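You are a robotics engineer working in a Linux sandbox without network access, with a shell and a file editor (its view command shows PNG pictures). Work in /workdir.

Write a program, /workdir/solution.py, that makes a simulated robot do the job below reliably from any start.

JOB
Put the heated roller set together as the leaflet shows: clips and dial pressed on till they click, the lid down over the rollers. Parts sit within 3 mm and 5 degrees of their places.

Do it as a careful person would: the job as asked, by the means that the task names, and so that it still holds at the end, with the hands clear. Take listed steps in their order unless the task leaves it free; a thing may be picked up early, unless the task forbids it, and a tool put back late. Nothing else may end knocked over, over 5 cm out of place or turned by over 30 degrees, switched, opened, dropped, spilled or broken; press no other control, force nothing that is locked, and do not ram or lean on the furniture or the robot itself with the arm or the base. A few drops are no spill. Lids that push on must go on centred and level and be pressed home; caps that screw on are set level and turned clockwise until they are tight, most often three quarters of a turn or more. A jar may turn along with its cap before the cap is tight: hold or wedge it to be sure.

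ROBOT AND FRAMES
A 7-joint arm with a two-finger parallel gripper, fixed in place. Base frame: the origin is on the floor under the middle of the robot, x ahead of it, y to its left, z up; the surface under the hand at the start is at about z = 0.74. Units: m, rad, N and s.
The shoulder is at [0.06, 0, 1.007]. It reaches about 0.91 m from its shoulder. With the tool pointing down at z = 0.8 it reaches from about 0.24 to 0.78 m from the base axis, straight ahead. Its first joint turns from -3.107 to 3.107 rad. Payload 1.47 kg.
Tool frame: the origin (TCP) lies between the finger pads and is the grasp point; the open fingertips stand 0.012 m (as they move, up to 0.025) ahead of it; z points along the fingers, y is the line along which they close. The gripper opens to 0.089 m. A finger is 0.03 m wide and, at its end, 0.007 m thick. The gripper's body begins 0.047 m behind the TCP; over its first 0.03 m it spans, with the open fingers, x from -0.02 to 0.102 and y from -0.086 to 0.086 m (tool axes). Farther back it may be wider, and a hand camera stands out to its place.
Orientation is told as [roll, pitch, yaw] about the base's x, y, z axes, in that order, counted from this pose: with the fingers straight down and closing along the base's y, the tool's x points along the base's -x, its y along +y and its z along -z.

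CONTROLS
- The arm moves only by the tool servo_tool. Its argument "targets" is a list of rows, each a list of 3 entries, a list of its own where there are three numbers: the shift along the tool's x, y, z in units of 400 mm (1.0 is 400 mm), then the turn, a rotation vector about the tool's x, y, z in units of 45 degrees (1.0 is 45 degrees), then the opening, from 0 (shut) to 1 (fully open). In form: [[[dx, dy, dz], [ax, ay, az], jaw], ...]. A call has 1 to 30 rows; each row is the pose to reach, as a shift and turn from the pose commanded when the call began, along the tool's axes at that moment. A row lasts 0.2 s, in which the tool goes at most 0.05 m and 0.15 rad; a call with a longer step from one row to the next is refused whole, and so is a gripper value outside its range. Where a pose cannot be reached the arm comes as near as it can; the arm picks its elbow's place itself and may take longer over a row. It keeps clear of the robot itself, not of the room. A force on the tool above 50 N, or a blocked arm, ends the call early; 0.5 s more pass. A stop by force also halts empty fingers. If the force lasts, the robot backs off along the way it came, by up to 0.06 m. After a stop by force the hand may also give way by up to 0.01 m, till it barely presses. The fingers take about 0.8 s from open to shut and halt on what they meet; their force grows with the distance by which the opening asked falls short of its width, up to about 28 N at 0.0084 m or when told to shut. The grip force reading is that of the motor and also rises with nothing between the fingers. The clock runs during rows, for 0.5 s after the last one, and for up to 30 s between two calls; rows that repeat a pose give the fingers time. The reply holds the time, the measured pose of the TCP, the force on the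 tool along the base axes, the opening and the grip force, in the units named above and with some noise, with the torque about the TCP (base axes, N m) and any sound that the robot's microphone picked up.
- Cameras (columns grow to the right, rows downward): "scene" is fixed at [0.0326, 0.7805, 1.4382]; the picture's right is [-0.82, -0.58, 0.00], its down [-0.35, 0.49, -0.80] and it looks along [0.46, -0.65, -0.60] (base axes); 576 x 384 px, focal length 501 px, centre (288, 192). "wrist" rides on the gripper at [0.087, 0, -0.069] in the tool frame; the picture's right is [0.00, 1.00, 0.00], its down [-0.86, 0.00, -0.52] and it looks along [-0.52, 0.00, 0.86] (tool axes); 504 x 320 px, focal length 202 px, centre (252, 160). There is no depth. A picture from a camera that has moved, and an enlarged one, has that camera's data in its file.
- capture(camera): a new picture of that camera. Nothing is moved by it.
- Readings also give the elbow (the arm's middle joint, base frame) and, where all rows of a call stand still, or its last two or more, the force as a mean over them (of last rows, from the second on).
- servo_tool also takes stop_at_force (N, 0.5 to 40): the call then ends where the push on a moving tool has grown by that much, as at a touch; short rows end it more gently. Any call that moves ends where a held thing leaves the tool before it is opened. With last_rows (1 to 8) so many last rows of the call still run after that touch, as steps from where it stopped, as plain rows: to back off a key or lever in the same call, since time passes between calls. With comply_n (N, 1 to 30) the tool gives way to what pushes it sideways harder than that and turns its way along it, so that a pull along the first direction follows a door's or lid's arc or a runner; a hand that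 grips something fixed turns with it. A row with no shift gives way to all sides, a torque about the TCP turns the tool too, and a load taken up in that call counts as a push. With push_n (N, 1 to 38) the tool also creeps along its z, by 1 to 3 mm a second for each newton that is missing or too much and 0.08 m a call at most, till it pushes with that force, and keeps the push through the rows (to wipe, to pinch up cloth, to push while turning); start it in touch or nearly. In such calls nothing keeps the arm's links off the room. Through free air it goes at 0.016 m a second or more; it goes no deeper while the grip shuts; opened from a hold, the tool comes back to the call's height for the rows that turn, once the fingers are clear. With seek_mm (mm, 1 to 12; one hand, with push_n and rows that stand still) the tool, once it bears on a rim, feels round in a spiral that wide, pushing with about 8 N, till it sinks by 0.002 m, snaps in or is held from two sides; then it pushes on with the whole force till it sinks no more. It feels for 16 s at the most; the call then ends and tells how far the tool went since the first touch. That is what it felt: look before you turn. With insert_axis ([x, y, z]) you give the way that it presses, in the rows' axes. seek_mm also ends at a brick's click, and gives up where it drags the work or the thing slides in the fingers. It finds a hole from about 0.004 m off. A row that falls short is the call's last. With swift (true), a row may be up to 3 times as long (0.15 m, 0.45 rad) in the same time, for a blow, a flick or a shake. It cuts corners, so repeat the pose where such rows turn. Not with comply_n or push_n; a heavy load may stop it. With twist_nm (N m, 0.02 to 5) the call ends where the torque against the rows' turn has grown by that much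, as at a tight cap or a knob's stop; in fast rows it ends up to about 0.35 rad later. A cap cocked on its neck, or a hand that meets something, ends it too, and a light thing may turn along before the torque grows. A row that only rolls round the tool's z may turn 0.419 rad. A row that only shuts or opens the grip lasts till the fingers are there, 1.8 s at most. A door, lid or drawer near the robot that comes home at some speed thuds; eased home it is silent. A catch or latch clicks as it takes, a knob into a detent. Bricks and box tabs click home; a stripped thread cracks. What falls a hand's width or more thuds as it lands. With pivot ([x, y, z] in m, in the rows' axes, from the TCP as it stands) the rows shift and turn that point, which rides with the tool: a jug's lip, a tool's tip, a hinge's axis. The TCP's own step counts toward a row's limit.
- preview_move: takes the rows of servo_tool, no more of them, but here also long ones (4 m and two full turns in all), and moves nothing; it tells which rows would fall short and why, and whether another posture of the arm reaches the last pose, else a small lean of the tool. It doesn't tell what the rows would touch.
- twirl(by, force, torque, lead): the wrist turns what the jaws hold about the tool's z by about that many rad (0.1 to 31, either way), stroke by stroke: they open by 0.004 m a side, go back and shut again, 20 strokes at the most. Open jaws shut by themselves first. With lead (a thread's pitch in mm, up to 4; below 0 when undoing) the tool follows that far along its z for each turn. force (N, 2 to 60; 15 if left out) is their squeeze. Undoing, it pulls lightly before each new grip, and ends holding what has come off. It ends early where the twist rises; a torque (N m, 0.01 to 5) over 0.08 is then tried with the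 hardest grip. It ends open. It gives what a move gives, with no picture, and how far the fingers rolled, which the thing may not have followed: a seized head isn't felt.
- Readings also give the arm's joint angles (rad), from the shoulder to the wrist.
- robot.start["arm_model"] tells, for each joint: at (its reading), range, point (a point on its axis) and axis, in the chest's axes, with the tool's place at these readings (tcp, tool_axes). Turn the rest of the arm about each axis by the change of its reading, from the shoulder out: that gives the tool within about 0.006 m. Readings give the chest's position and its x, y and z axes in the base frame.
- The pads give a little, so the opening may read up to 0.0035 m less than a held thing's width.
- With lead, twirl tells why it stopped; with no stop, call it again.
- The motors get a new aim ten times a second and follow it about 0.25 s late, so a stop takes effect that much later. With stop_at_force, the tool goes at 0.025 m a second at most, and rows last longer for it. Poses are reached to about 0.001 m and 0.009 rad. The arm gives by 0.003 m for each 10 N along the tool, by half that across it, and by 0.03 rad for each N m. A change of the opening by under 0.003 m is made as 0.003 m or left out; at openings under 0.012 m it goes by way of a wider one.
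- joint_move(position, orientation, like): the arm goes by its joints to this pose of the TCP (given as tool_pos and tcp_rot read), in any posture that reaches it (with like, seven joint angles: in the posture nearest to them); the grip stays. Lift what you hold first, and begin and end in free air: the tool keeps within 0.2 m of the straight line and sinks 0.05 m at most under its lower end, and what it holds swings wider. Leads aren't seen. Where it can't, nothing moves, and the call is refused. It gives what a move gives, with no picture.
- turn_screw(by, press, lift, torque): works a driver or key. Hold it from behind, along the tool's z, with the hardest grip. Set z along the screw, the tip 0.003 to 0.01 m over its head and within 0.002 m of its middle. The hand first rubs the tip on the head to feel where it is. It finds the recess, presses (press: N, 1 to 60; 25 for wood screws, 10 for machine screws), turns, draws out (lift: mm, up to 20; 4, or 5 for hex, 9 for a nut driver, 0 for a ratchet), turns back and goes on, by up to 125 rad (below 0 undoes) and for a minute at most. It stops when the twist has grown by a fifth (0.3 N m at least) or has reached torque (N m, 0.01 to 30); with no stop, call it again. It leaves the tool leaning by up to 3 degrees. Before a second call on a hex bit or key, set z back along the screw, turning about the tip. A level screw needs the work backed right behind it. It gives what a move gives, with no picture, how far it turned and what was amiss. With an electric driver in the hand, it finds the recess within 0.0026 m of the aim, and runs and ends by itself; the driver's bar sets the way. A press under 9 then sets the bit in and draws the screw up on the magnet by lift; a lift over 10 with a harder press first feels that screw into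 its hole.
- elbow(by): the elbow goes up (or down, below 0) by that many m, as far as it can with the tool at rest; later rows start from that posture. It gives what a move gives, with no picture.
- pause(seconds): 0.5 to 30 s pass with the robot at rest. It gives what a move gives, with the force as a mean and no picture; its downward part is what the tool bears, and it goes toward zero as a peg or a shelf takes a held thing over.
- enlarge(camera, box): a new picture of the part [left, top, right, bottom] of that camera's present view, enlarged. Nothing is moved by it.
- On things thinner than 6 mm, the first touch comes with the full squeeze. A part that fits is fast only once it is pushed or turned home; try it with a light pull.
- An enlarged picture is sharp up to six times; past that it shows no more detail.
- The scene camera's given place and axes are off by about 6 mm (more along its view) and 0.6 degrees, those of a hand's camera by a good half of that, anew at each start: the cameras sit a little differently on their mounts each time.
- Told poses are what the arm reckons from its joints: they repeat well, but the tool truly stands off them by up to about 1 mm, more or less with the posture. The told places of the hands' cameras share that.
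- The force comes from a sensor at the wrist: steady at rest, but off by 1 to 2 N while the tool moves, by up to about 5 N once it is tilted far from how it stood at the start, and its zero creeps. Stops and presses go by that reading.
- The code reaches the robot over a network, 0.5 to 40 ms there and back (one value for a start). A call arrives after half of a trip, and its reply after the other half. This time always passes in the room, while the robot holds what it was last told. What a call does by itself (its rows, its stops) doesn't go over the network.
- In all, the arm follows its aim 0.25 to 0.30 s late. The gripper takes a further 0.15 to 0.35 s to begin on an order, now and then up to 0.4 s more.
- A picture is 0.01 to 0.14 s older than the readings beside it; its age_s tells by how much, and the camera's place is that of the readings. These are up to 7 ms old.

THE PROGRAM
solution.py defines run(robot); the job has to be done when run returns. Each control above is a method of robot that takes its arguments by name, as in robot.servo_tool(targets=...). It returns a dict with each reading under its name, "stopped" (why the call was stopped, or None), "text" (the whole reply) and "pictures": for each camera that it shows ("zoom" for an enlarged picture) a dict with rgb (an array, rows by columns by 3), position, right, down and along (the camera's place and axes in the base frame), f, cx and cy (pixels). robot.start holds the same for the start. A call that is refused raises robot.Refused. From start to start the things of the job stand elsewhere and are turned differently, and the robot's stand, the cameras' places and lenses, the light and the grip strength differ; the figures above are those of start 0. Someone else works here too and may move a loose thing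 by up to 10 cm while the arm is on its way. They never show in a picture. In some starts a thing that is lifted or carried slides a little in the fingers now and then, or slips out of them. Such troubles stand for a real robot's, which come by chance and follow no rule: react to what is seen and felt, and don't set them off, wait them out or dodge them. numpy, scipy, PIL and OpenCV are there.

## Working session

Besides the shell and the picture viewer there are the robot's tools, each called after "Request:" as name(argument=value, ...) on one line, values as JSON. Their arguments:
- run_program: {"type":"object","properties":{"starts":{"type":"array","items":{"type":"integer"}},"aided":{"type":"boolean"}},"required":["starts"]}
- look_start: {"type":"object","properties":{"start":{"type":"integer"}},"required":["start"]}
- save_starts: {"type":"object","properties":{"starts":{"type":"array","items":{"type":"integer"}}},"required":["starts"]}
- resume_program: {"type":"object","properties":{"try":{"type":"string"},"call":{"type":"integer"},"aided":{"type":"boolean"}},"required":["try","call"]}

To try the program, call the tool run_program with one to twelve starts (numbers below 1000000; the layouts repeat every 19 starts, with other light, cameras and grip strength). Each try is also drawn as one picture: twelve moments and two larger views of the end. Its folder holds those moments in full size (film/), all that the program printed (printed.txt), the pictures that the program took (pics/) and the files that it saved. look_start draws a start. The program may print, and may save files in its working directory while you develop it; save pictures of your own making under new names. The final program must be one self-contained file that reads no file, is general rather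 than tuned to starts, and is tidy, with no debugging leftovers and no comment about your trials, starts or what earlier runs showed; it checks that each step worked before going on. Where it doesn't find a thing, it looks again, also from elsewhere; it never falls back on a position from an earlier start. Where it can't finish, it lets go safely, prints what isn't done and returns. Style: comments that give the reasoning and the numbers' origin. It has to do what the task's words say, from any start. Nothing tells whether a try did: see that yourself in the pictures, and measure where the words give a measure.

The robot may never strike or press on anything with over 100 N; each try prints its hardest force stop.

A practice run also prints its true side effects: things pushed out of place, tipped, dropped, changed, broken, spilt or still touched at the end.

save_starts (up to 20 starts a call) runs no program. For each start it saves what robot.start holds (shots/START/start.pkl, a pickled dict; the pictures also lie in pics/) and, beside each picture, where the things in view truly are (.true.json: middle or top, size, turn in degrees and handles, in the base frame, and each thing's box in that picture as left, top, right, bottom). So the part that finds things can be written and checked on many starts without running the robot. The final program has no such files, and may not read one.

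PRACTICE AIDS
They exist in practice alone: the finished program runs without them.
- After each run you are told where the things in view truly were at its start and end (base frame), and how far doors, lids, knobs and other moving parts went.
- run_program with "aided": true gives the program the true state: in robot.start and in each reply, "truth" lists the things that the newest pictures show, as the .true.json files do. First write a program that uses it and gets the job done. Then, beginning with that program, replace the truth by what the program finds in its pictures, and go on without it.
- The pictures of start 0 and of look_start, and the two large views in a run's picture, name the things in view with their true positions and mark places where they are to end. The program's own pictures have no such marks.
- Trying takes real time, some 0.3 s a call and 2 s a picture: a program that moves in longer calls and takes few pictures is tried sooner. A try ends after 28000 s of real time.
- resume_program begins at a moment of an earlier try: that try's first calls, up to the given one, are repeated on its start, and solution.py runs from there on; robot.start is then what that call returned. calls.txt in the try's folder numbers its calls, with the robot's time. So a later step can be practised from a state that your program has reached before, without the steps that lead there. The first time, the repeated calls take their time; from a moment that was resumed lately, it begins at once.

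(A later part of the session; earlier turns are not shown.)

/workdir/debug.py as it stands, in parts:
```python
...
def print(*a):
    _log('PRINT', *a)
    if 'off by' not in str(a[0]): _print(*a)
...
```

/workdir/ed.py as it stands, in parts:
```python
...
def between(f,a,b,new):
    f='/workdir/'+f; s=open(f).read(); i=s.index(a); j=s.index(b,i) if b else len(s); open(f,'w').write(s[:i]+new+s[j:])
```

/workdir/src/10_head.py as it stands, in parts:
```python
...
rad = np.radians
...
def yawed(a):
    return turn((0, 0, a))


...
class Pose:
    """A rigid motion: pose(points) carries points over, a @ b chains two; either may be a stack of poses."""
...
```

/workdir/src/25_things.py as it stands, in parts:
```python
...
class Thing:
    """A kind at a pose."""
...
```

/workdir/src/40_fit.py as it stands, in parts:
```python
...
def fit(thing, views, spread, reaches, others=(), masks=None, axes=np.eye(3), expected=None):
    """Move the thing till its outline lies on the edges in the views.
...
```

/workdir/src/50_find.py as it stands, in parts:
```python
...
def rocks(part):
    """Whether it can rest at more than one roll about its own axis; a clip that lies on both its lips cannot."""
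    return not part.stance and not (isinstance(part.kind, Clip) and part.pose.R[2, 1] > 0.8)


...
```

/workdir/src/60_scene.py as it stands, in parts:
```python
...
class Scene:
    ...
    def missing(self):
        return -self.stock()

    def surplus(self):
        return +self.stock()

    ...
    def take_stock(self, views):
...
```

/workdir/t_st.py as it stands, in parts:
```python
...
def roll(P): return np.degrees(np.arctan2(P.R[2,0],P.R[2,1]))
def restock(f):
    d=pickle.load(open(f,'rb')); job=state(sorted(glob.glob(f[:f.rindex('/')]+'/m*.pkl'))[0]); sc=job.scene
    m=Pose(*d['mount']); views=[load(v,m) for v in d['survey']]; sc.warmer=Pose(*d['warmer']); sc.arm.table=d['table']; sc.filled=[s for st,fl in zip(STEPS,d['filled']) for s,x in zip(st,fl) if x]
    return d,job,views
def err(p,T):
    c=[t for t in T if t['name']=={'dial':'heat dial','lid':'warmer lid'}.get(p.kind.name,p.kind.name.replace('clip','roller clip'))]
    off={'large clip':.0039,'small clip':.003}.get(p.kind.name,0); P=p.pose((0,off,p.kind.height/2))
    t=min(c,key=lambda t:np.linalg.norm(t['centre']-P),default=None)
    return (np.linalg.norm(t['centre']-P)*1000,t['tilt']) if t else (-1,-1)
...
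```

```bash
cd /workdir; cat src/80_job.py; cat debug.py; cat build.sh
```

```text
# ---------------------------------------------------------------- the job

class Job:
    def __init__(self, robot):
        self.arm = Arm(robot)
        self.eye = Eye(self.arm)
        self.scene = Scene(self.arm, self.eye)
        self.planner = Planner(self.scene)
        self.move = None                        # the move under way
        self.moves_left = 100                   # twice what it takes if every clip has to be turned over

    # ---- close looks

    def refit(self, guesses, view, others=(), **leeway):
        """The best fit from some guesses, each tried by its colour's border first and by edges alone."""
        kind = guesses[0].kind
        masks = [colour_masks(view, self.scene.white)[kind.colour]] if kind.colour else None
        if kind is LID:                         # its top has a double edge, which is easily matched one off
            guesses = guesses + [Thing(LID, guesses[0].pose.raised(by)) for by in (-0.005, 0.005)]
        found = []
        for guess in guesses:
            for reaches in ((0.007, 0.005, 0.003, 0.0015, 0.001, 0.0006), (0.002, 0.0015, 0.001, 0.0006)):
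                thing = fit(guess, [view], reaches=reaches, others=others, masks=masks, expected=guesses[0].pose, **leeway)
                if kind is DIAL:
                    thing = fit(point_dial(thing, [view])[0], [view], reaches=(0.001, 0.0006, 0.0006), others=others, **leeway)
                found.append(thing)
        best = max(found, key=lambda thing: thing.quality)
        if isinstance(kind, Clip) and best.quality < 0.85:      # with its gap anywhere, 0.7 of a clip's outline fits
            rolled = [fit(Thing(kind, best.pose @ Pose(R=yawed(roll))), [view], (0.003,) * 3 + (0.1,) * 3,
                          (0.003, 0.002, 0.0015, 0.001, 0.0006), others) for roll in rad(np.arange(20, 360, 20))]
            better = [t for t in rolled if t.quality > best.quality + 0.05 and t.support > 1.15 * best.support]
            best = max(better or [best], key=lambda thing: thing.support * thing.quality)
        return best

    def look_at(self, part, view=None):
        """Measure a part from close by; it may have been moved since it was last seen."""
        view = view or self.eye.close(np.vstack([cube(corner, 0.012) for corner in part.corners()]))
        others = [thing for thing in self.scene.loose + self.scene.seated()
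                  if np.linalg.norm(thing.middle - part.middle) > 0.001]
        seen = self.refit([part], view, others, **leeway(part, 0.004, 0.15))
        if seen.quality < 0.45:
            raise Trouble(f"the {part.kind.name} is not where it was")
        return seen

    def look_in_hand(self):
        """Measure how the part sits in the fingers. The pads centre it and square it, but let it slide along them,
        turn about their closing line and roll about its own axis."""
        arm = self.arm
        self.check_grip()
        view = self.eye.close(arm.pose(np.vstack([cube(corner, 0.008) for corner in arm.held.corners()])))
        part, closing = Thing(arm.held.kind, arm.pose @ arm.held.pose), arm.pose.R[:, 1]
        along = part.pose.R[:, 2] if abs(part.pose.R[:, 2] @ closing) < 0.7 else part.pose.R[:, 1]
        across = unit(np.cross(closing, along))
        guesses = [Thing(part.kind, part.pose.raised(-sag)) for sag in (0, 0.006)]
        seen = self.refit(guesses, view, spread=(0.001, 0.003, 0.003, 0.1, 0.15, 0.015),
                          axes=np.c_[closing, np.cross(across, closing), across])
        if seen.quality < 0.4:
            raise Trouble(f"the {part.kind.name} does not sit in the fingers as it should")
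        arm.held = Thing(part.kind, arm.pose.inv() @ seen.pose)

    def look_at_warmer(self, seat):
        """Measure the warmer round a seat. The same camera has just measured the part from the same place, so
        the errors of arm and camera drop out between the two."""
        arm, scene = self.arm, self.scene
        half = (0.13, 0.08, 0) if seat.kind is LID else (0.07, 0.07, 0)
        view = self.eye.close(scene.warmer(cube((*seat.pose.p[:2], 0.07), half)))
        seen = fit(Thing(scene.assembly(), scene.warmer), [view], (0.003, 0.003, 0.001, 1e-4, 1e-4, 0.02),
                   (0.004, 0.002, 0.0015, 0.001), [Thing(arm.held.kind, arm.pose @ arm.held.pose)])
        if seen.quality < 0.45:
            raise Trouble("the warmer is not where it was")
        scene.warmer = seen.pose

    # ---- taking and setting down

    def check_grip(self):
        if self.arm.opening < self.move.grasp.width - 0.006:
            self.arm.drop()

    def size_up(self):
        """Go over the move's part and look at it. False if, as it truly lies, the planned grasp does not suit."""
        arm, move, loose = self.arm, self.move, self.scene.loose
        arm.travel(arm.hover(move.part.pose @ move.grasp.tool), jaw=FULL_OPENING)
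        part = self.look_at(move.part)
        self.move = move._replace(part=part)
        loose[:] = [part if thing is move.part else thing for thing in loose]
        turned = np.linalg.norm(turn_of(part.pose.R @ move.part.pose.R.T)) > rad(12)
        return not turned and self.planner.still_fits(part, part.pose @ move.grasp.tool, move.grasp.width)

    def grasp(self):
        """Down round the part, feeling the last of the way, and close the fingers on it."""
        arm, move, part = self.arm, self.move, self.move.part
        tool = part.pose @ move.grasp.tool
        over_it = part.corners()[:, 2].max() + 0.008 - hand_at(tool, move.opening)[:, 2].min()
        arm.lower(tool.raised(over_it + 0.012 * self.scene.on_warmer(part)), jaw=move.opening)
        if not arm.feel(tool, 6) and arm.pose.p[2] > tool.p[2] + 0.004:
            raise Trouble(f"the fingers met something on the way to the {part.kind.name}")
        held = Thing(part.kind, arm.pose.inv() @ part.pose)
        arm.grip(0)
        if abs(arm.opening - move.grasp.width) > 0.005:
            arm.grip(max(arm.opening + 0.008, move.opening))
            raise Trouble(f"the fingers did not close on the {part.kind.name} alone")
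        arm.held = Thing(part.kind, held.pose.shifted((0, -held.middle[1] * (part.kind is not LID), 0)))

    def roller_follows(self, roller):
        """Draw the clip up by 35 mm, which would leave its roller on the post even if it came along; see if it does."""
        arm, lift = self.arm, 0.035
        arm.move(arm.kin.drawn_in(arm.aim.raised(lift)), 0.005)
        view = self.eye.close(cube(roller.middle + lift / 2 * UP, (0.03, 0.03, 0.055)))
        stays, follows = (fit(Thing(roller.kind, roller.pose.raised(by)), [view], (0.002, 0.002, 0.003, 0.03, 0.03, 1e-4),
                              (0.003, 0.002, 0.001), [Thing(arm.held.kind, arm.pose @ arm.held.pose)]) for by in (0, lift))
        return follows.quality > stays.quality

    def take(self):
        """Pick the move's part up. False if it has to be planned anew."""
        arm, scene = self.arm, self.scene
        if not self.size_up():
            return False
        self.grasp()
        part, grasped = self.move.part, arm.aim
        scene.loose.remove(part)
        for roller in scene.seated():
            if isinstance(roller.kind, Roller) and np.linalg.norm(roller.middle - part.middle) < 0.01 and self.roller_follows(roller):
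                arm.feel(grasped, 6)
                self.let_go(self.move.opening, part.pose)
                self.planner.failed.append(grasped)
                return False
        if scene.on_warmer(part):               # gently, out from between the rollers
            arm.move(arm.kin.drawn_in(grasped.raised(0.06)), 0.005)
        arm.rise()
        self.check_grip()
        return True

    def carry(self):
        """Over the goal; there, see how the part sits. If it has shifted so that the hand has no room, it goes to
        the table instead."""
        arm, goal = self.arm, self.move.goal
        arm.travel(arm.hover(goal.pose @ arm.held.pose.inv()))
        self.look_in_hand()
        if not self.planner.still_fits(Thing(arm.held.kind, goal.pose), goal.pose @ arm.held.pose.inv(), self.move.grasp.width):
            self.divert()

    def divert(self):
        """Carry the part to wherever it can be put down as it is held."""
        arm = self.arm
        move = self.planner.parking(self.move.part, self.move.grasp._replace(tool=arm.held.pose.inv()))
        if move is None:
            raise Trouble(f"there is no place to put the {arm.held.kind.name} down")
        self.move = move
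        arm.travel(arm.hover(move.goal.pose @ move.grasp.tool))

    def let_go(self, opening, pose=None):
        """Open and rise. What was held counts as loose, at that pose, till it is known to be seated."""
        if pose:
            self.scene.add(Thing(self.arm.held.kind, pose))
        self.arm.held = None
        self.arm.grip(opening)
        self.arm.rise()

    def set_down(self):
        """Onto the table or a board, by touch."""
        arm, pose = self.arm, self.move.goal.pose
        tool = pose @ arm.held.pose.inv()
        arm.lower(tool.raised(0.016))
        self.check_grip()
        arm.feel(tool.raised(-0.008), 3)
        self.let_go(self.move.release, pose)

    def free_hand(self):
        self.arm.rise()
        if self.arm.held:
            self.divert()
            self.set_down()

    # ---- seating

    def slide_on(self, seat, twin):
        """Bring the part down onto its seat, and return the tool's pose there. A part that stops over 4 mm short
        has caught on a rim."""
        arm = self.arm
        for _ in range(3):
            self.look_at_warmer(seat)
            tool = self.scene.warmer @ seat.pose @ twin @ arm.held.pose.inv()
            arm.lower(tool.raised(seat.mouth - seat.pose.p[2] + 0.006))
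            self.check_grip()
            arm.feel(tool.raised(-0.004), 8)
            if arm.pose.p[2] > tool.p[2] + 0.004:
                tool = Pose((*arm.seek(), tool.p[2]), tool.R)
            self.check_grip()
            if arm.pose.p[2] < tool.p[2] + 0.004:
                return tool
            arm.rise()
            self.look_in_hand()
        raise Trouble(f"the {seat.kind.name} does not go on")

    def plan_in_place(self, part, seat):
        """A move that takes a part where it sits and leaves it square on its seat."""
        for _ in self.planner.tiers():
            self.move = self.planner.move(part, [Goal(self.scene.warmer @ seat.pose, seat, 0)])
            if self.move:
                return
        raise Trouble(f"there is no room to work on the {seat.kind.name}")

    def press_with_fingertips(self, seat):
        """A part slides in the fingers at 15 to 20 N, which may be too little for the click: push on its top.
        On a clip's thin wall the tips only stay if they squeeze the roller, and slide down it."""
        arm, kind = self.arm, seat.kind
        part = Thing(kind, self.scene.warmer @ seat.pose)
        self.plan_in_place(part, seat)
        R = (part.pose @ self.move.grasp.tool).R
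        width = 0 if kind is DIAL else 2 * kind.radius - 0.0058
        corner = -np.sign(R[2, 0]) * (PAD_HALF - 0.003) * (abs(R[2, 0]) > 0.1)      # leaning pads touch with that
        home = Pose(part.pose((0, 0, kind.height)) - R @ (corner, 0, fingertip(width)), R)
        arm.travel(arm.hover(home), jaw=width and width + 0.008)
        arm.lower(home.raised(0.022))
        arm.feel(home.raised(0.004), 6)
        if width:
            arm.grip(width - 0.003)
        arm.push(home.raised(-0.002), 28)
        self.let_go(width and width + 0.008)

    def seat(self):
        """A clip clicks at 13 to 16 N and the dial at 18 to 20 N. What does not is taken off again, and a clip
        is then tried with its other end down."""
        arm, scene, seat, kind = self.arm, self.scene, self.move.goal.seat, self.move.part.kind
        twin = (scene.warmer @ seat.pose).inv() @ self.move.goal.pose
        arm.clicked = False
        tool = self.slide_on(seat, twin)
        force = arm.push(tool, 22) if seat.clicks else 0
        pose = scene.warmer @ seat.pose
        self.let_go(self.move.release, pose @ twin)
        if seat.clicks and not arm.clicked and (kind is DIAL or force < 20):
            self.press_with_fingertips(seat)
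        part = scene.loose.pop()
        if not seat.clicks:
            seen = self.look_at(part)
            if np.linalg.norm(seen.middle - part.middle) > 0.0025:
                return scene.add(seen)
        elif not arm.clicked:
            return scene.add(part if kind is DIAL else Thing(seat.kind.tried, pose @ kind.over))
        scene.filled.append(seat)

    def square(self, seat):
        """Turn the dial or a clip if it is off by over 2 of the 5 degrees allowed; a clip's roller turns with it on
        the post. True if it was square as it stood."""
        arm, scene = self.arm, self.scene
        part = Thing(seat.kind, scene.warmer @ seat.pose)
        part = self.look_at(part, scene.look_down_on(seat)) if seat.kind is DIAL else scene.inspect_post(seat)
        if part is None:
            raise Trouble(f"a {seat.kind.name} is not on its roller")
        angle = wrap(part.pose.yaw - scene.warmer.yaw)
        if abs(angle) < rad(2):
            return True
        self.plan_in_place(part, seat)
        self.size_up()
        self.grasp()
        axis, arm.held = Pose((arm.pose @ arm.held.pose).p), None
        arm.move(axis @ Pose(R=yawed(-angle)) @ axis.inv() @ arm.aim, rest=1)
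        self.let_go(self.move.release)
        return False

    def square_all(self):
        """Till one whole round finds nothing to turn: turning one part might brush the next."""
        for _ in range(4):
            self.scene.locate_warmer()
            if all([self.square(seat) for seat in self.scene.filled[:] if seat.clicks]):
                return
        raise Trouble("the dial and the clips do not stay square")

    # ---- the whole

    def work(self):
        """Go on from the present state; any Trouble leads back here, to a fresh look at the table."""
        scene = self.scene
        self.free_hand()
        scene.survey()
        for step in STEPS:
            if step[0].kind is LID:
                self.square_all()
            while seats := [seat for seat in step if seat not in scene.filled]:
                parts = [part for part in scene.loose if any(seat.takes(part.kind) for seat in seats)]
                self.moves_left -= 1
                self.move = self.planner.next_move([part for part in parts if scene.on_warmer(part)] or parts, seats)
                if self.move is None or self.moves_left < 0:
                    raise Trouble(f"no {seats[0].kind.name} can be brought to its place")
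                if self.take():
                    self.carry()
                    self.seat() if self.move.goal.seat else self.set_down()

    def leave(self):
        """Empty the hand and take it well away from the things."""
        self.free_hand()
        self.arm.travel(Pose((0.40, 0, self.arm.table + 0.33), tool_axes(0, 0)))


def run(robot):
    job, setbacks = Job(robot), 0
    while setbacks < 12:                        # in a row, with no part seated between them
        seated = len(job.scene.filled)
        try:
            job.work()
            break
        except (Trouble, robot.Refused) as trouble:
            print(f"Looking again: {trouble}.")
            job.planner.failed.append(job.arm.target)
            setbacks = 1 if len(job.scene.filled) > seated else setbacks + 1
    try:
        job.leave()
    except (Trouble, robot.Refused) as trouble:
        print(f"The hand is not clear: {trouble}.")
    left = collections.Counter(seat.kind.name for step in STEPS for seat in step if seat not in job.scene.filled)
    print("Not done; not in place: " + ", ".join(f"{n} x {name}" for name, n in left.items()) if left else "Done.")


# ======================================================== DEBUG HARNESS (never in the final file)
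import time as _time, traceback as _tb, pickle as _pk
np.set_printoptions(precision=4, suppress=True, linewidth=200)
_LOG = open('log.txt', 'w'); _N = [0]; _TRUTH = []; _CALLS = [0]; _LAST = [None]
def _log(*a):
    _LOG.write(f'[{_CALLS[0]}] ' + ' '.join(str(x) for x in a) + '\n'); _LOG.flush()
_print = print
def print(*a):
    _log('PRINT', *a)
    if 'off by' not in str(a[0]): _print(*a)
_SEEN = []
def _draw(view, things, tag):
    im = np.clip(view.rgb, 0, 255).astype(np.uint8).copy()
    im[~view.open] = im[~view.open] // 2 + np.array([0, 0, 40], np.uint8)
    for t in things:
        for u in visible_outline(t, view)[1]: cv2.circle(im, tuple(np.round(u).astype(int).tolist()), 0, (0, 255, 0), -1)
    cv2.putText(im, f'{_CALLS[0]} {tag}', (3, 14), 0, 0.5, (255, 255, 0), 1)
    cv2.imwrite(f'v{_CALLS[0]:04d}.jpg', im[..., ::-1], [1, 92])
def _dump(v): return dict(rgb=np.clip(v.rgb + 0.5, 0, 255).astype(np.uint8), p=v.told.p, R=v.told.R, f=v.f, c=v.centre, o=v.opening)
def _ang(T): return 'L%.0f tw%.0f' % (np.degrees(np.arccos(min(1, -T.R[2, 2]))), np.degrees(wrap(T.yaw - np.arctan2(T.p[1], T.p[0] - .06))))
def _diff(a, b): return f'{np.round((a.middle - b.middle) * 1000, 1)}mm {np.round(np.degrees(turn_of(a.pose.R @ b.pose.R.T)), 1)}deg'
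_refit = Job.refit
def _refit2(self, guesses, view, others=(), **k):
    r = _refit(self, guesses, view, others, **k); where = 'hand' if self.arm.held else 'look'
    _log(f'  {where} {r.kind.name} q{r.quality:.2f}', _diff(r, guesses[0]), r.middle); _draw(view, [r], f'{where} q{r.quality:.2f}')
    _pk.dump(dict(view=_dump(view), mount=(self.eye.mount.p, self.eye.mount.R), white=self.scene.white, kind=r.kind.name, guess=(guesses[0].pose.p, guesses[0].pose.R), where=where,
                  others=[(o.kind.name, o.pose.p, o.pose.R) for o in others], truth=list(_TRUTH)), open(f'r{_CALLS[0]:04d}.pkl', 'wb'))
    return r
Job.refit = _refit2
_fit = fit
def fit(thing, views, *a, **k):
    r = _fit(thing, views, *a, **k)
    if isinstance(thing.kind, Warmer):
        _log(f'  warmer q{r.quality:.2f}', _diff(r, thing), r.pose.p, '%.1f' % np.degrees(r.pose.yaw))
        if len(views) == 1: _draw(views[0], [r], f'warmer q{r.quality:.2f}')
    return r
def _recent(n=40):
    out = []
    for c, T in _SEEN[::-1]:
        if c > _CALLS[0] - n: out += [t for t in T if not any(o['name'] == t['name'] and np.linalg.norm(np.subtract(o['centre'], t['centre'])) < 0.003 for o in out)]
    return out
def _verdict(T):
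    W = [t for t in T if t['name'] == 'roller warmer'][0]; R = yawed(rad(W['yaw'])); W0 = Pose(np.array([*W['centre'][:2], 0.74]) + R @ (0, 0.0225, 0), R); bad = []
    for seat in sum(STEPS, []):
        name = {'dial': 'heat dial', 'lid': 'warmer lid'}.get(seat.kind.name, seat.kind.name.replace('clip', 'roller clip'))
        off = {'large clip': 0.0039, 'small clip': 0.003}.get(seat.kind.name, 0)
        want = (W0 @ seat.pose)((0, off, seat.kind.height / 2)); c = [t for t in T if t['name'] == name]
        t = min(c, key=lambda t: np.linalg.norm(t['centre'] - want), default=None)
        if t is None: bad.append(name + '?'); continue
        d = np.linalg.norm(t['centre'] - want); a = 0 if name.endswith('roller') else np.degrees(wrap(rad(t['yaw'] - W['yaw']) * (1 + (seat.kind is LID))) / (1 + (seat.kind is LID)))
        if d > 0.0022 or abs(a) > 3.1 or t['tilt'] > 2: bad.append(f'{name} {np.round((t["centre"] - want) * 1000)} {a:.0f}deg tilt{t["tilt"]}')
    return bad
_leave = Job.leave
def _leave2(self):
    _leave(self)
    if _SEEN:
        try:
            R = tool_axes(0, rad(25)); self.arm.travel(self.arm.kin.drawn_in(Pose(self.scene.warmer.p + (-0.03, 0, 0.4) - R @ CAMERA.p, R)), jaw=FULL_OPENING)
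            self.arm.robot.capture(camera='wrist'); self.arm.robot.capture(camera='scene'); _log('VERDICT', _verdict(_recent(2)) or 'OK')
        except Exception as e: _log('VERDICT failed', repr(e))
Job.leave = _leave2
_stock = Scene.take_stock
def _stock2(self, views):
    _stock(self, views); _log('STOCK missing', dict(self.missing()), 'loose', len(self.loose), 'table %.4f' % self.arm.table, 'mount', self.eye.mount.p, 'minq %.2f' % min([t.quality for t in self.loose], default=1))
    _pk.dump(dict(survey=[_dump(v) for v in views], mount=(self.eye.mount.p, self.eye.mount.R), warmer=(self.warmer.p, self.warmer.R), table=self.arm.table, truth=_recent(),
                  filled=[[s in self.filled for s in st] for st in STEPS], loose=[(o.kind.name, o.pose.p, o.pose.R) for o in self.loose]), open(f's{_CALLS[0]:04d}.pkl', 'wb'))
Scene.take_stock = _stock2
_next = Planner.next_move
def _T(t): return (t.kind.name + '!' * (isinstance(t.kind, Clip) and len(t.kind.twins) == 1), t.pose.p, t.pose.R)
def _next2(self, parts, seats):
    sc = self.scene
    _pk.dump(dict(mount=(sc.eye.mount.p, sc.eye.mount.R), table=sc.arm.table, white=sc.white, far=sc.far, warmer=(sc.warmer.p, sc.warmer.R), ground=sc.ground.__dict__,
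                  filled=[[s in sc.filled for s in st] for st in STEPS], loose=[_T(t) for t in sc.loose], start=sc.arm.robot.start, aim=(sc.arm.aim.p, sc.arm.aim.R), jaw=sc.arm.jaw), open(f'm{_CALLS[0]:04d}.pkl', 'wb'))
    t = _time.process_time(); m = _next(self, parts, seats)
    if m: _log(f'MOVE {_T(m.part)[0]} {m.part.middle} st{m.part.stance} cost {m.cost:.1f} m{self.margin} {_ang(m.part.pose @ m.grasp.tool)} w{m.grasp.width:.3f} -> {"seat" if m.goal.seat else "table"} {m.goal.pose.p} up{m.goal.pose.R[2, 2]:.0f} {_ang(m.goal.pose @ m.grasp.tool)} {_time.process_time() - t:.0f}s')
    return m
Planner.next_move = _next2
_feel = Arm.feel
def _feel2(self, goal, force, **o):
    r = _feel(self, goal, force, **o)
    _log(f'  feel {force} free={r} off {np.round((self.pose.p - goal.p) * 1000, 1)} F {np.round(self.force, 1)} o{self.opening:.4f} click={self.clicked}'); return r
Arm.feel = _feel2
_KINDS = {k.name: k for k in (DIAL, LID, LARGE_ROLLER, SMALL_ROLLER, LARGE_CLIP, SMALL_CLIP)}
_KINDS.update({k.name + '!': k.tried for k in (LARGE_CLIP, SMALL_CLIP)})
def _restore(sc, d):
    sc.eye.mount = Pose(*d['mount']); sc.arm.table = d['table']; sc.white = d['white']; sc.far = d['far']; sc.warmer = Pose(*d['warmer']); sc.calibrated = True
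    sc.ground = Ground.__new__(Ground); sc.ground.__dict__.update(d['ground'])
    sc.filled = [s for st, fl in zip(STEPS, d['filled']) for s, f in zip(st, fl) if f]; sc.loose = [Thing(_KINDS[n], Pose(p, R)) for n, p, R in d['loose']]
_push = Arm.push
def _push2(self, touch, force):
    _follow = self.follow; out = []
    def f(*a, **k):
        r = _follow(*a, **k); out.append(f'{"" if r else "STOP "}{(self.pose.p - touch.p)[2] * 1000:.1f}/{(self.force - self.tare)[2]:.0f}'); return r
    self.follow = f
    try: r = _push(self, touch, force)
    finally: del self.follow
    _log(f'  push {force}', ' '.join(out), f'g{_LAST[0]["grip_force"]} click={self.clicked}'); return r
Arm.push = _push2
_seek = Arm.seek
def _seek2(self):
    p = self.pose.p; _follow = self.follow; out = []
    def f(*a, **k):
        r = _follow(*a, **k); out.append(f'{np.round((self.pose.p - p) * 1000, 1)} F{np.round(self.force, 0)}' + (' TEXT ' + _LAST[0]['text'].replace('\n', ' ')[:0] + str(_LAST[0]['stopped'])[18:70] if k else '')); return r
    self.follow = f
    try: r = _seek(self)
    finally: del self.follow
    _log('  SEEK', ' | '.join(out), np.round((r - p[:2]) * 1000, 1)); return r
Arm.seek = _seek2
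_rf = Job.roller_follows
def _rf2(self, roller):
    global fit
    old = fit; Q = []
    def fit(t, v, *a, **k): r = old(t, v, *a, **k); Q.append(r); V[:] = v; return r
    V = []
    try: r = _rf(self, roller)
    finally: fit = old
    _log('  FOLLOWS' if r else '  stays', [round(q.quality, 2) for q in Q], [round(q.pose.p[2], 4) for q in Q]); _draw(V[0], Q[:1], 'follow'); return r
Job.roller_follows = _rf2
_sf = Planner.still_fits
def _sf2(self, part, tool, width):
    r = _sf(self, part, tool, width)
    if not r: _log('  NOFIT', np.array(self.scene.clearance(hand_at(tool, width + 0.007), part.middle)), self.kin.solve(tool) is not None)
    return r
Planner.still_fits = _sf2
_gap = find_gap
def find_gap(view, white, clip):
    a = _gap(view, white, clip)
    tr = [t for t in _TRUTH if 'clip' in t['name'] and np.hypot(*(np.array(t['centre']) - clip.pose.p)[:2]) < 0.012]
    _log(f'  gap {clip.kind.name} {clip.pose.p[:2]}', a is not None and round(np.degrees(a), 1), 'yaw %.1f' % np.degrees(clip.pose.yaw + (a or 0)), [(t['yaw'], t['tilt']) for t in tr])
    _draw(view, [clip], f'gap {a}')
    _pk.dump(dict(view=_dump(view), mount=(view.told.inv() @ view.camera).__dict__, white=white, kind=clip.kind.name, guess=(clip.pose.p, clip.pose.R), truth=list(_TRUTH)), open(f'g{_CALLS[0]:04d}.pkl', 'wb'))
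    return a
_run = run
def run(robot):
    _start = robot.start
    if _start['t'] > 0:
        import os
        d = _pk.load(open(open('/workdir/resume.txt').read().strip(), 'rb')); _start = dict(d['start']); _start.update({k: v for k, v in robot.start.items() if k not in ('pictures', 'arm_model', 'chest position', 'chest axes')})
        _survey = Scene.survey
        def once(self):
            Scene.survey = _survey; _restore(self, d); self.arm.aim = Pose(*d['aim']); self.arm.jaw = d['jaw']
        Scene.survey = once
    class Spy:
        start = _start; Refused = robot.Refused
        def __getattr__(s, n):
            def f(**k):
                _CALLS[0] += 1
                try: r = getattr(robot, n)(**k); _LAST[0] = r
                except robot.Refused as e: _log('  REFUSED', n, str(e)[:150]); raise
                if r.get('truth'): _TRUTH[:] = r['truth']; _SEEN.append((_CALLS[0], r['truth']))
                if r.get('heard') and r['heard'] != 'snap': _log('  HEARD', r['heard'])
                if r.get('stopped') and 'stop_at_force' not in k and 'seek_mm' not in k: _log('  STOPPED', r['stopped'], r.get('ft_force'))
                return r
            return f
    t = _time.time()
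    try: _run(Spy())
    except BaseException: _log(_tb.format_exc()); _print(_tb.format_exc()[-600:])
    _log('real %.0f cpu %.0f' % (_time.time() - t, _time.process_time()))
#!/bin/bash
# build.sh [final]  -> solution.py
cd /workdir
if [ "$1" = final ]; then cat src/*.py > solution.py; else cat src/*.py debug.py > solution.py; fi
python3 -m py_compile solution.py && wc -l solution.py
```

```bash
cd /workdir; cat t_roll.py; cat dev.py; cat ed.py; cat t_st.py; cat summ.py; ls runs
```

```text
from dev import *
import re
job=state('runs/021_start51/m0237.pkl'); n=0
def roll(P): return np.degrees(np.arctan2(P.R[2,0],P.R[2,1]))
for d in sorted(glob.glob('runs/021_start*'))[int(sys.argv[1])::2]:
    for m in re.finditer(r'\[(\d+)\]   (look|hand) (\w+ clip) q(0\.[0-7]\d|0\.8[0-4])',open(d+'/log.txt').read()):
        r=pickle.load(open(f'{d}/r{int(m[1]):04d}.pkl','rb')); v=load(r['view'],Pose(*r['mount'])); job.scene.white=r['white']; n+=1
        part=Thing(KINDS[r['kind']],Pose(*r['guess'])); O=[Thing(KINDS[n],Pose(p,R)) for n,p,R in r['others']]
        if m[2]=='look': s=job.refit([part],v,O,**leeway(part,.004,.15))
        else:
            closing=v.tool.R[:,1]; along = part.pose.R[:, 2] if abs(part.pose.R[:, 2] @ closing) < 0.7 else part.pose.R[:, 1]; across=unit(np.cross(closing,along))
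            s=job.refit([Thing(part.kind,part.pose.raised(-x)) for x in (0,.006)],v,spread=(0.001,0.003,0.003,0.1,0.15,0.015),axes=np.c_[closing,np.cross(across,closing),across])
        dr=np.degrees(turn_of(part.pose.R.T@s.pose.R))
        if abs(dr).max()>8 or s.quality<.68: print(d[-2:],m[1],m[2],m[3],m[4],'st',part.stance,'r%.0f'%roll(part.pose),'->',round(s.quality,2),dr.round(0),s.middle)
print(n)
import glob,pickle,time,sys
import numpy as np
np.set_printoptions(precision=4,suppress=True,linewidth=170)
exec(''.join(open(f).read() for f in sorted(glob.glob('/workdir/src/*.py'))))
def load(d,mount=None): return View(d['rgb'],Pose(d['p'],d['R']),d['f'],d['c'],mount or Pose(),d['o'])
def data(s):
    return pickle.load(open(sorted(glob.glob(f'/workdir/runs/*_start{s}/data.pkl'))[-1],'rb'))
def sheet(ims,cols,out='pics/a.png',scale=1):
    h=max(i.shape[0] for i in ims); w=max(i.shape[1] for i in ims); rows=-(-len(ims)//cols)
    W=np.zeros((h*rows,w*cols,3),np.uint8)
    for j,im in enumerate(ims):
        if im.ndim==2: im=np.dstack([im]*3)
        W[(j//cols)*h:(j//cols)*h+im.shape[0],(j%cols)*w:(j%cols)*w+im.shape[1]]=im
    if scale!=1: W=cv2.resize(W,None,fx=scale,fy=scale,interpolation=cv2.INTER_AREA)
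    cv2.imwrite(out,W[...,::-1])
KINDS={k.name:k for k in (DIAL,LID,LARGE_ROLLER,SMALL_ROLLER,LARGE_CLIP,SMALL_CLIP)}; KINDS.update({k.name+'!':k.tried for k in (LARGE_CLIP,SMALL_CLIP)})
def ang(T): return 'L%.0f tw%.0f'%(np.degrees(np.arccos(min(1,-T.R[2,2]))),np.degrees(wrap(T.yaw-np.arctan2(T.p[1],T.p[0]-.06))))
def state(f):
    d=pickle.load(open(f,'rb'))
    class R: start=d['start']
    job=Job(R); sc=job.scene
    sc.eye.mount=Pose(*d['mount']); sc.arm.table=d['table']; sc.white=d['white']; sc.far=d['far']; sc.warmer=Pose(*d['warmer']); sc.calibrated=True
    sc.ground=Ground.__new__(Ground); sc.ground.__dict__.update(d['ground'])
    sc.filled=[s for st,fl in zip(STEPS,d['filled']) for s,f in zip(st,fl) if f]; sc.loose=[Thing(KINDS[n],Pose(p,r)) for n,p,r in d['loose']]
    return job
def sub(f,a,b,n=1):
    f='/workdir/'+f; s=open(f).read(); assert s.count(a)>=1,(f,a[:60]); open(f,'w').write(s.replace(a,b,n))
def between(f,a,b,new):
    f='/workdir/'+f; s=open(f).read(); i=s.index(a); j=s.index(b,i) if b else len(s); open(f,'w').write(s[:i]+new+s[j:])
import dev
from dev import *
def roll(P): return np.degrees(np.arctan2(P.R[2,0],P.R[2,1]))
def restock(f):
    d=pickle.load(open(f,'rb')); job=state(sorted(glob.glob(f[:f.rindex('/')]+'/m*.pkl'))[0]); sc=job.scene
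    m=Pose(*d['mount']); views=[load(v,m) for v in d['survey']]; sc.warmer=Pose(*d['warmer']); sc.arm.table=d['table']; sc.filled=[s for st,fl in zip(STEPS,d['filled']) for s,x in zip(st,fl) if x]
    return d,job,views
def err(p,T):
    c=[t for t in T if t['name']=={'dial':'heat dial','lid':'warmer lid'}.get(p.kind.name,p.kind.name.replace('clip','roller clip'))]
    off={'large clip':.0039,'small clip':.003}.get(p.kind.name,0); P=p.pose((0,off,p.kind.height/2))
    t=min(c,key=lambda t:np.linalg.norm(t['centre']-P),default=None)
    return (np.linalg.norm(t['centre']-P)*1000,t['tilt']) if t else (-1,-1)
if __name__=='__main__':
  for run,n in (('43',600),('44',508),('48',788),('49',1307),('52',353),('53',832),('50',1322),('53',785)):
    f=[x for x in sorted(glob.glob(f'runs/021_start{run}/s*.pkl')) if x[-8:-4].isdigit() and int(x[-8:-4])<n][-1]
    d,job,views=restock(f)
    for dev.ROLLS in ((0,180),(0,180,151,-151)):
        t=time.process_time(); job.scene.take_stock(views)
        print(f[-14:],len(dev.ROLLS),'%.0fs'%(time.process_time()-t),dict(job.scene.stock()+job.scene.missing()),[f'q{p.quality:.2f} r{roll(p.pose):.0f} e{err(p,d["truth"])[0]:.1f}' for p in job.scene.loose if p.kind.colour and (rocks(p) or err(p,d["truth"])[0]>3)])
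import sys,glob,re
for d in sorted(glob.glob(f'runs/{sys.argv[1]}_start*'),key=lambda d:int(d.split('start')[1])):
    L=open(d+'/log.txt').read().split('\n')
    print('==',d,'moves',sum(' MOVE ' in l for l in L),'presses',sum('push 28' in l for l in L),'seeks',sum('SEEK ' in l for l in L),'refused',sum('REFUSED' in l for l in L),L[-2][:40])
    for i,l in enumerate(L):
        if re.search(r'Looking|NOFIT|FOLLOWS|VERDICT|HEARD|Traceback|Error|Not done|not clear',l) or ('STOPPED' in l and 'push' not in L[i-1]+L[i+1]+L[i-2]) or ("STOCK" in l and '{}' not in l): print('  ',l[:150])
002_start1
003_start1
004_start0
005_start1
005_start19
005_start2
005_start3
005_start4
005_start5
006_start1
007_start0
008_start1
009_start0
009_start20
009_start21
009_start22
009_start23
009_start24
009_start25
009_start26
009_start27
009_start28
010_start29
010_start30
010_start31
010_start32
010_start33
010_start34
010_start35
010_start36
010_start37
010_start38
011_start33
012_start1
013_start1
014_start1
015_start39
015_start40
015_start41
015_start42
016_start4
017_start4
018_start40
019_start41
020_start42
021_start43
021_start44
021_start45
021_start46
021_start47
021_start48
021_start49
021_start50
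021_start51
021_start52
021_start53
021_start54
```

```bash
cd /workdir; (timeout 500 python3 t_roll.py 0 > /tmp/r0.txt &  timeout 500 python3 t_roll.py 1 > /tmp/r1.txt; wait); cat /tmp/r0.txt /tmp/r1.txt | cut -c1-95 | sort -k6,6 | awk '{print}' | head -90
```

```text
61
84
53 785 look small clip 0.17 st 0 r180 -> 0.19 [-1. -2. -4.] [ 0.3315 -0.3711  0.7561]
50 1322 look large clip 0.28 st 0 r0 -> 0.28 [-1.  3. -0.] [0.5595 0.1989 0.7532]
53 731 hand small clip 0.44 st -1 r148 -> 0.9 [  -0.   -1. -139.] [0.7063 0.0153 0.8864]
53 759 hand small clip 0.47 st -1 r-53 -> 0.88 [   0.    4. -131.] [ 0.4057 -0.293   0.8875]
43 903 hand large clip 0.49 st 0 r-180 -> 0.58 [   1.  -25. -169.] [0.4062 0.2965 0.8889]
44 508 look large clip 0.49 st 0 r179 -> 0.73 [  0.  -0. -23.] [ 0.617  -0.2226  0.7682]
53 714 hand small clip 0.51 st -1 r-125 -> 0.77 [   1.   -2. -147.] [ 0.3202 -0.3855  0.887 ]
48 796 hand large clip 0.53 st -1 r90 -> 0.71 [ 7. -4. 30.] [ 0.475  -0.1004  0.8904]
50 650 hand small clip 0.55 st 0 r-180 -> 0.56 [-3.  0.  1.] [ 0.3804 -0.2662  0.8831]
52 353 look small clip 0.56 st 0 r-179 -> 0.83 [  0.   0. -29.] [ 0.5202 -0.1283  0.7942]
53 832 look small clip 0.57 st 0 r-180 -> 0.86 [ 1.  0. 27.] [ 0.3314 -0.333   0.7553]
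43 600 look large clip 0.58 st 0 r179 -> 0.77 [-0. -0. 25.] [ 0.3861 -0.1957  0.7604]
48 788 look large clip 0.59 st 0 r180 -> 0.94 [ 0.  0. 30.] [ 0.3031 -0.4405  0.7635]
53 776 hand small clip 0.61 st 0 r180 -> 0.61 [ 4.  0. -1.] [ 0.3344 -0.3728  0.8768]
49 1307 look large clip 0.62 st 0 r178 -> 0.8 [ -0.  -1. -24.] [0.3918 0.2596 0.7626]
51 346 hand large clip 0.63 st -1 r116 -> 0.63 [24. -0. -3.] [ 0.7087 -0.022   0.8861]
53 723 look small clip 0.63 st -1 r-90 -> 0.86 [   0.    1. -150.] [ 0.3215 -0.3865  0.7634]
48 706 hand small clip 0.64 st 1 r103 -> 0.65 [ 3. -1. -3.] [ 0.6539 -0.0956  0.8892]
49 1056 look small clip 0.66 st 0 r-177 -> 0.87 [-8.  1.  6.] [0.4534 0.3423 0.7628]
53 706 look small clip 0.70 st 0 r0 -> 0.85 [   0.   -1. -151.] [ 0.6101 -0.364   0.7632]
53 750 look small clip 0.70 st -1 r-121 -> 0.9 [   0.    1. -135.] [0.7059 0.0159 0.8135]
45 291 look small clip 0.72 st 0 r-1 -> 0.88 [-0.  0. 40.] [ 0.6696 -0.3895  0.7578]
50 580 look small clip 0.72 st 0 r0 -> 0.89 [ 0. -1. 45.] [ 0.7342 -0.3544  0.7591]
53 768 look small clip 0.72 st -1 r0 -> 0.96 [   0.    0. -130.] [ 0.4036 -0.2929  0.7643]
44 356 look small clip 0.73 st 0 r-0 -> 0.96 [-0. -0. 73.] [ 0.718  -0.2394  0.7577]
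48 286 look small clip 0.73 st 0 r0 -> 0.79 [  0.   1. -41.] [ 0.5152 -0.2846  0.7505]
48 584 look small clip 0.73 st 0 r0 -> 0.83 [ -1.   0. -45.] [ 0.7383 -0.3964  0.7586]
48 603 look small clip 0.73 st 0 r-0 -> 0.91 [ -1.  -1. -72.] [ 0.4503 -0.2132  0.7508]
49 953 look small clip 0.73 st 0 r0 -> 0.79 [ -0.   0. -40.] [ 0.448  -0.1528  0.75  ]
50 601 look small clip 0.74 st 0 r0 -> 0.97 [  1.   1. -72.] [ 0.4987 -0.0085  0.7509]
51 1012 look small clip 0.74 st 0 r-0 -> 0.8 [ 0.  1. 41.] [ 0.3272 -0.3677  0.7503]
51 360 look small clip 0.74 st 0 r0 -> 0.79 [-0.  0. 41.] [ 0.3878 -0.3151  0.7504]
52 257 look small clip 0.74 st 0 r1 -> 0.8 [-1.  1. 40.] [ 0.6733 -0.367   0.7581]
53 321 look small clip 0.74 st 0 r1 -> 0.8 [-0. -0. 40.] [ 0.4476 -0.2931  0.7497]
53 659 look small clip 0.74 st 0 r0 -> 0.9 [-0.  0. 62.] [ 0.5986 -0.4002  0.7574]
54 444 look small clip 0.74 st 0 r0 -> 0.85 [ -1.  -0. -23.] [ 0.3888 -0.3075  0.7511]
45 478 look small clip 0.75 st 0 r1 -> 0.81 [-1. -1. 40.] [ 0.7266 -0.3198  0.7576]
49 521 look small clip 0.75 st 0 r0 -> 0.81 [ -0.  -1. -41.] [0.4439 0.1776 0.75  ]
51 264 look small clip 0.75 st 0 r-0 -> 0.81 [  0.  -0. -40.] [ 0.6052 -0.2189  0.7581]
51 420 look small clip 0.75 st 0 r0 -> 0.8 [ 0.  0. 41.] [0.4282 0.2568 0.7504]
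54 502 look small clip 0.75 st 0 r0 -> 0.92 [ 1. -0. 60.] [ 0.4719 -0.1011  0.7506]
44 516 hand large clip 0.76 st -1 r74 -> 0.76 [  1.   0. -25.] [ 0.495  -0.0778  0.8889]
47 380 look small clip 0.77 st 0 r0 -> 0.83 [ 1. -1. 41.] [ 0.6616 -0.2549  0.7581]
47 778 look small clip 0.77 st 1 r-55 -> 0.85 [ -1.   0. -59.] [ 0.5912 -0.085   0.8164]
51 321 look large clip 0.77 st 0 r0 -> 0.82 [ -0.  -0. -41.] [ 0.6656 -0.2138  0.7614]
49 285 look large clip 0.79 st 0 r1 -> 0.87 [-0. -0. 41.] [ 0.5467 -0.2497  0.7604]
51 994 look small clip 0.79 st 0 r0 -> 0.85 [ 2. -1. 50.] [ 0.7686 -0.2718  0.7549]
43 608 hand large clip 0.80 st 1 r-156 -> 0.8 [-5.  1. 22.] [0.6717 0.1517 0.8853]
47 704 look small clip 0.80 st 1 r-55 -> 0.87 [ -1.  -0. -59.] [ 0.5346 -0.0741  0.8172]
48 805 look large clip 0.80 st -1 r-90 -> 0.8 [ 0.  0. 20.] [ 0.4802 -0.0962  0.7642]
54 403 look small clip 0.80 st 0 r0 -> 0.85 [-0.  0. 40.] [ 0.6801 -0.3684  0.7581]
47 754 look small clip 0.81 st 1 r-59 -> 0.89 [ -1.  -0. -65.] [ 0.6475 -0.0961  0.8155]
48 484 look small clip 0.82 st -1 r79 -> 0.82 [ 2.  0. 14.] [ 0.6485 -0.0377  0.8128]
43 1377 look small clip 0.83 st 1 r81 -> 0.9 [ -1.  -0. -62.] [0.5814 0.0893 0.8175]
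53 842 hand small clip 0.83 st 1 r-58 -> 0.83 [-0. -0. 25.] [0.7054 0.0165 0.8845]
```

```bash
cd /workdir; cat > /tmp/e.py <<'EOF'
import sys; sys.path.insert(0,'/workdir')
from ed import *
between('src/80_job.py','        if isinstance(kind, Clip) and best.quality < 0.85:','        return best\n','''        if isinstance(kind, Clip) and best.quality < 0.75:      # with its gap anywhere, 0.7 of a clip's outline fits
            least = 20 if best.stance or rocks(best) else 140   # from above, an arch fits a slight roll as well as none
            rolled = [fit(Thing(kind, best.pose @ Pose(R=yawed(roll))), [view], (0.003,) * 3 + (0.1,) * 3,
                          (0.003, 0.002, 0.0015, 0.001, 0.0006), others) for roll in rad(np.arange(least, 361 - least, 20))]
            better = [t for t in rolled if t.quality > best.quality + 0.12 and t.support > 1.15 * best.support]
            best = max(better or [best], key=lambda thing: thing.support * thing.quality)
''')
EOF
python3 /tmp/e.py; sed -i 's/q(0\\.\[0-7\]\\d|0\\.8\[0-4\])/q(0\\.[0-6]\\d|0\\.7[0-5])/' t_roll.py; grep -c '0-5' t_roll.py; (timeout 500 python3 t_roll.py 0 > /tmp/r0.txt &  timeout 500 python3 t_roll.py 1 > /tmp/r1.txt; wait); cat /tmp/r0.txt /tmp/r1.txt | cut -c1-75 | sort -k6,6 | head -60
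```

```text
1
20
30
53 785 look small clip 0.17 st 0 r180 -> 0.19 [-1. -2. -4.] [ 0.3315 -0.371
50 1322 look large clip 0.28 st 0 r0 -> 0.28 [-1.  3. -0.] [0.5595 0.1989 0
53 731 hand small clip 0.44 st -1 r148 -> 0.9 [  -0.   -1. -139.] [0.7063 0
53 759 hand small clip 0.47 st -1 r-53 -> 0.88 [   0.    4. -131.] [ 0.4057
43 903 hand large clip 0.49 st 0 r-180 -> 0.47 [-14.   0.  12.] [0.4057 0.2
44 508 look large clip 0.49 st 0 r179 -> 0.73 [  0.  -0. -23.] [ 0.617  -0.
53 714 hand small clip 0.51 st -1 r-125 -> 0.77 [   1.   -2. -147.] [ 0.320
48 796 hand large clip 0.53 st -1 r90 -> 0.71 [ 7. -4. 30.] [ 0.475  -0.100
50 650 hand small clip 0.55 st 0 r-180 -> 0.56 [-3.  0.  1.] [ 0.3804 -0.26
52 353 look small clip 0.56 st 0 r-179 -> 0.83 [  0.   0. -29.] [ 0.5202 -0
53 832 look small clip 0.57 st 0 r-180 -> 0.86 [ 1.  0. 27.] [ 0.3314 -0.33
43 600 look large clip 0.58 st 0 r179 -> 0.77 [-0. -0. 25.] [ 0.3861 -0.195
48 788 look large clip 0.59 st 0 r180 -> 0.94 [ 0.  0. 30.] [ 0.3031 -0.440
53 776 hand small clip 0.61 st 0 r180 -> 0.61 [ 4.  0. -1.] [ 0.3344 -0.372
49 1307 look large clip 0.62 st 0 r178 -> 0.68 [ -2.  -2. -28.] [0.3903 0.2
51 346 hand large clip 0.63 st -1 r116 -> 0.63 [24. -0. -3.] [ 0.7087 -0.02
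53 723 look small clip 0.63 st -1 r-90 -> 0.86 [   0.    1. -150.] [ 0.3215
48 706 hand small clip 0.64 st 1 r103 -> 0.65 [ 3. -1. -3.] [ 0.6539 -0.095
49 1056 look small clip 0.66 st 0 r-177 -> 0.87 [-8.  1.  6.] [0.4534 0.342
53 706 look small clip 0.70 st 0 r0 -> 0.85 [   0.   -1. -151.] [ 0.6101 -0
53 750 look small clip 0.70 st -1 r-121 -> 0.9 [   0.    1. -135.] [0.7059 
53 768 look small clip 0.72 st -1 r0 -> 0.96 [   0.    0. -130.] [ 0.4036 -
```

```bash
cd /workdir; cat > t_st2.py <<'EOF'
from t_st import *
RUN=sys.argv[2] if len(sys.argv)>2 else '021'
for dd in sorted(glob.glob(f'runs/{RUN}_start*'))[int(sys.argv[1])::2]:
    F=[x for x in sorted(glob.glob(dd+'/s*.pkl')) if x[-8:-4].isdigit()]
    for f in F[:1]+F[1:][-1:]:
        d,job,views=restock(f); t=time.process_time(); job.scene.take_stock(views)
        print(f[-12:],'%.0fs'%(time.process_time()-t),dict(job.scene.missing()),dict(job.scene.surplus()),[f'{p.kind.name[0]}{p.kind.name[6]} q{p.quality:.2f} r{roll(p.pose):.0f} e{err(p,d["truth"])[0]:.1f}' for p in job.scene.loose if p.kind.colour and ((rocks(p) and isinstance(p.kind,Clip) and abs(roll(p.pose))<170) or err(p,d["truth"])[0]>3)],flush=True)
EOF
(timeout 560 python3 t_st2.py 0 > /tmp/r0.txt &  timeout 560 python3 t_st2.py 1 > /tmp/r1.txt; wait); cat /tmp/r0.txt /tmp/r1.txt | cut -c1-200
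```

```text
43/s0059.pkl 31s {} {} []
43/s1225.pkl 8s {} {} []
45/s0060.pkl 27s {} {} []
47/s0059.pkl 27s {} {} []
47/s0667.pkl 6s {} {} []
49/s0062.pkl 30s {} {} []
49/s1303.pkl 15s {} {} ['lc q0.79 r-150 e1.5']
51/s0060.pkl 28s {} {} []
51/s0864.pkl 7s {} {} []
53/s0062.pkl 25s {} {} []
53/s0887.pkl 7s {} {} []
44/s0060.pkl 31s {} {} []
44/s0977.pkl 9s {} {} []
46/s0060.pkl 27s {} {} []
46/s0580.pkl 7s {} {} []
48/s0058.pkl 28s {} {} []
48/s0784.pkl 6s {} {} ['lc q0.72 r150 e2.0']
50/s0059.pkl 25s {} {} []
50/s1318.pkl 11s {} {'large roller': 1} ['lc q0.47 r-153 e2.0']
52/s0059.pkl 26s {} {} []
52/s0349.pkl 14s {} {} ['sc q0.73 r-150 e0.4']
54/s0061.pkl 27s {} {} []
```

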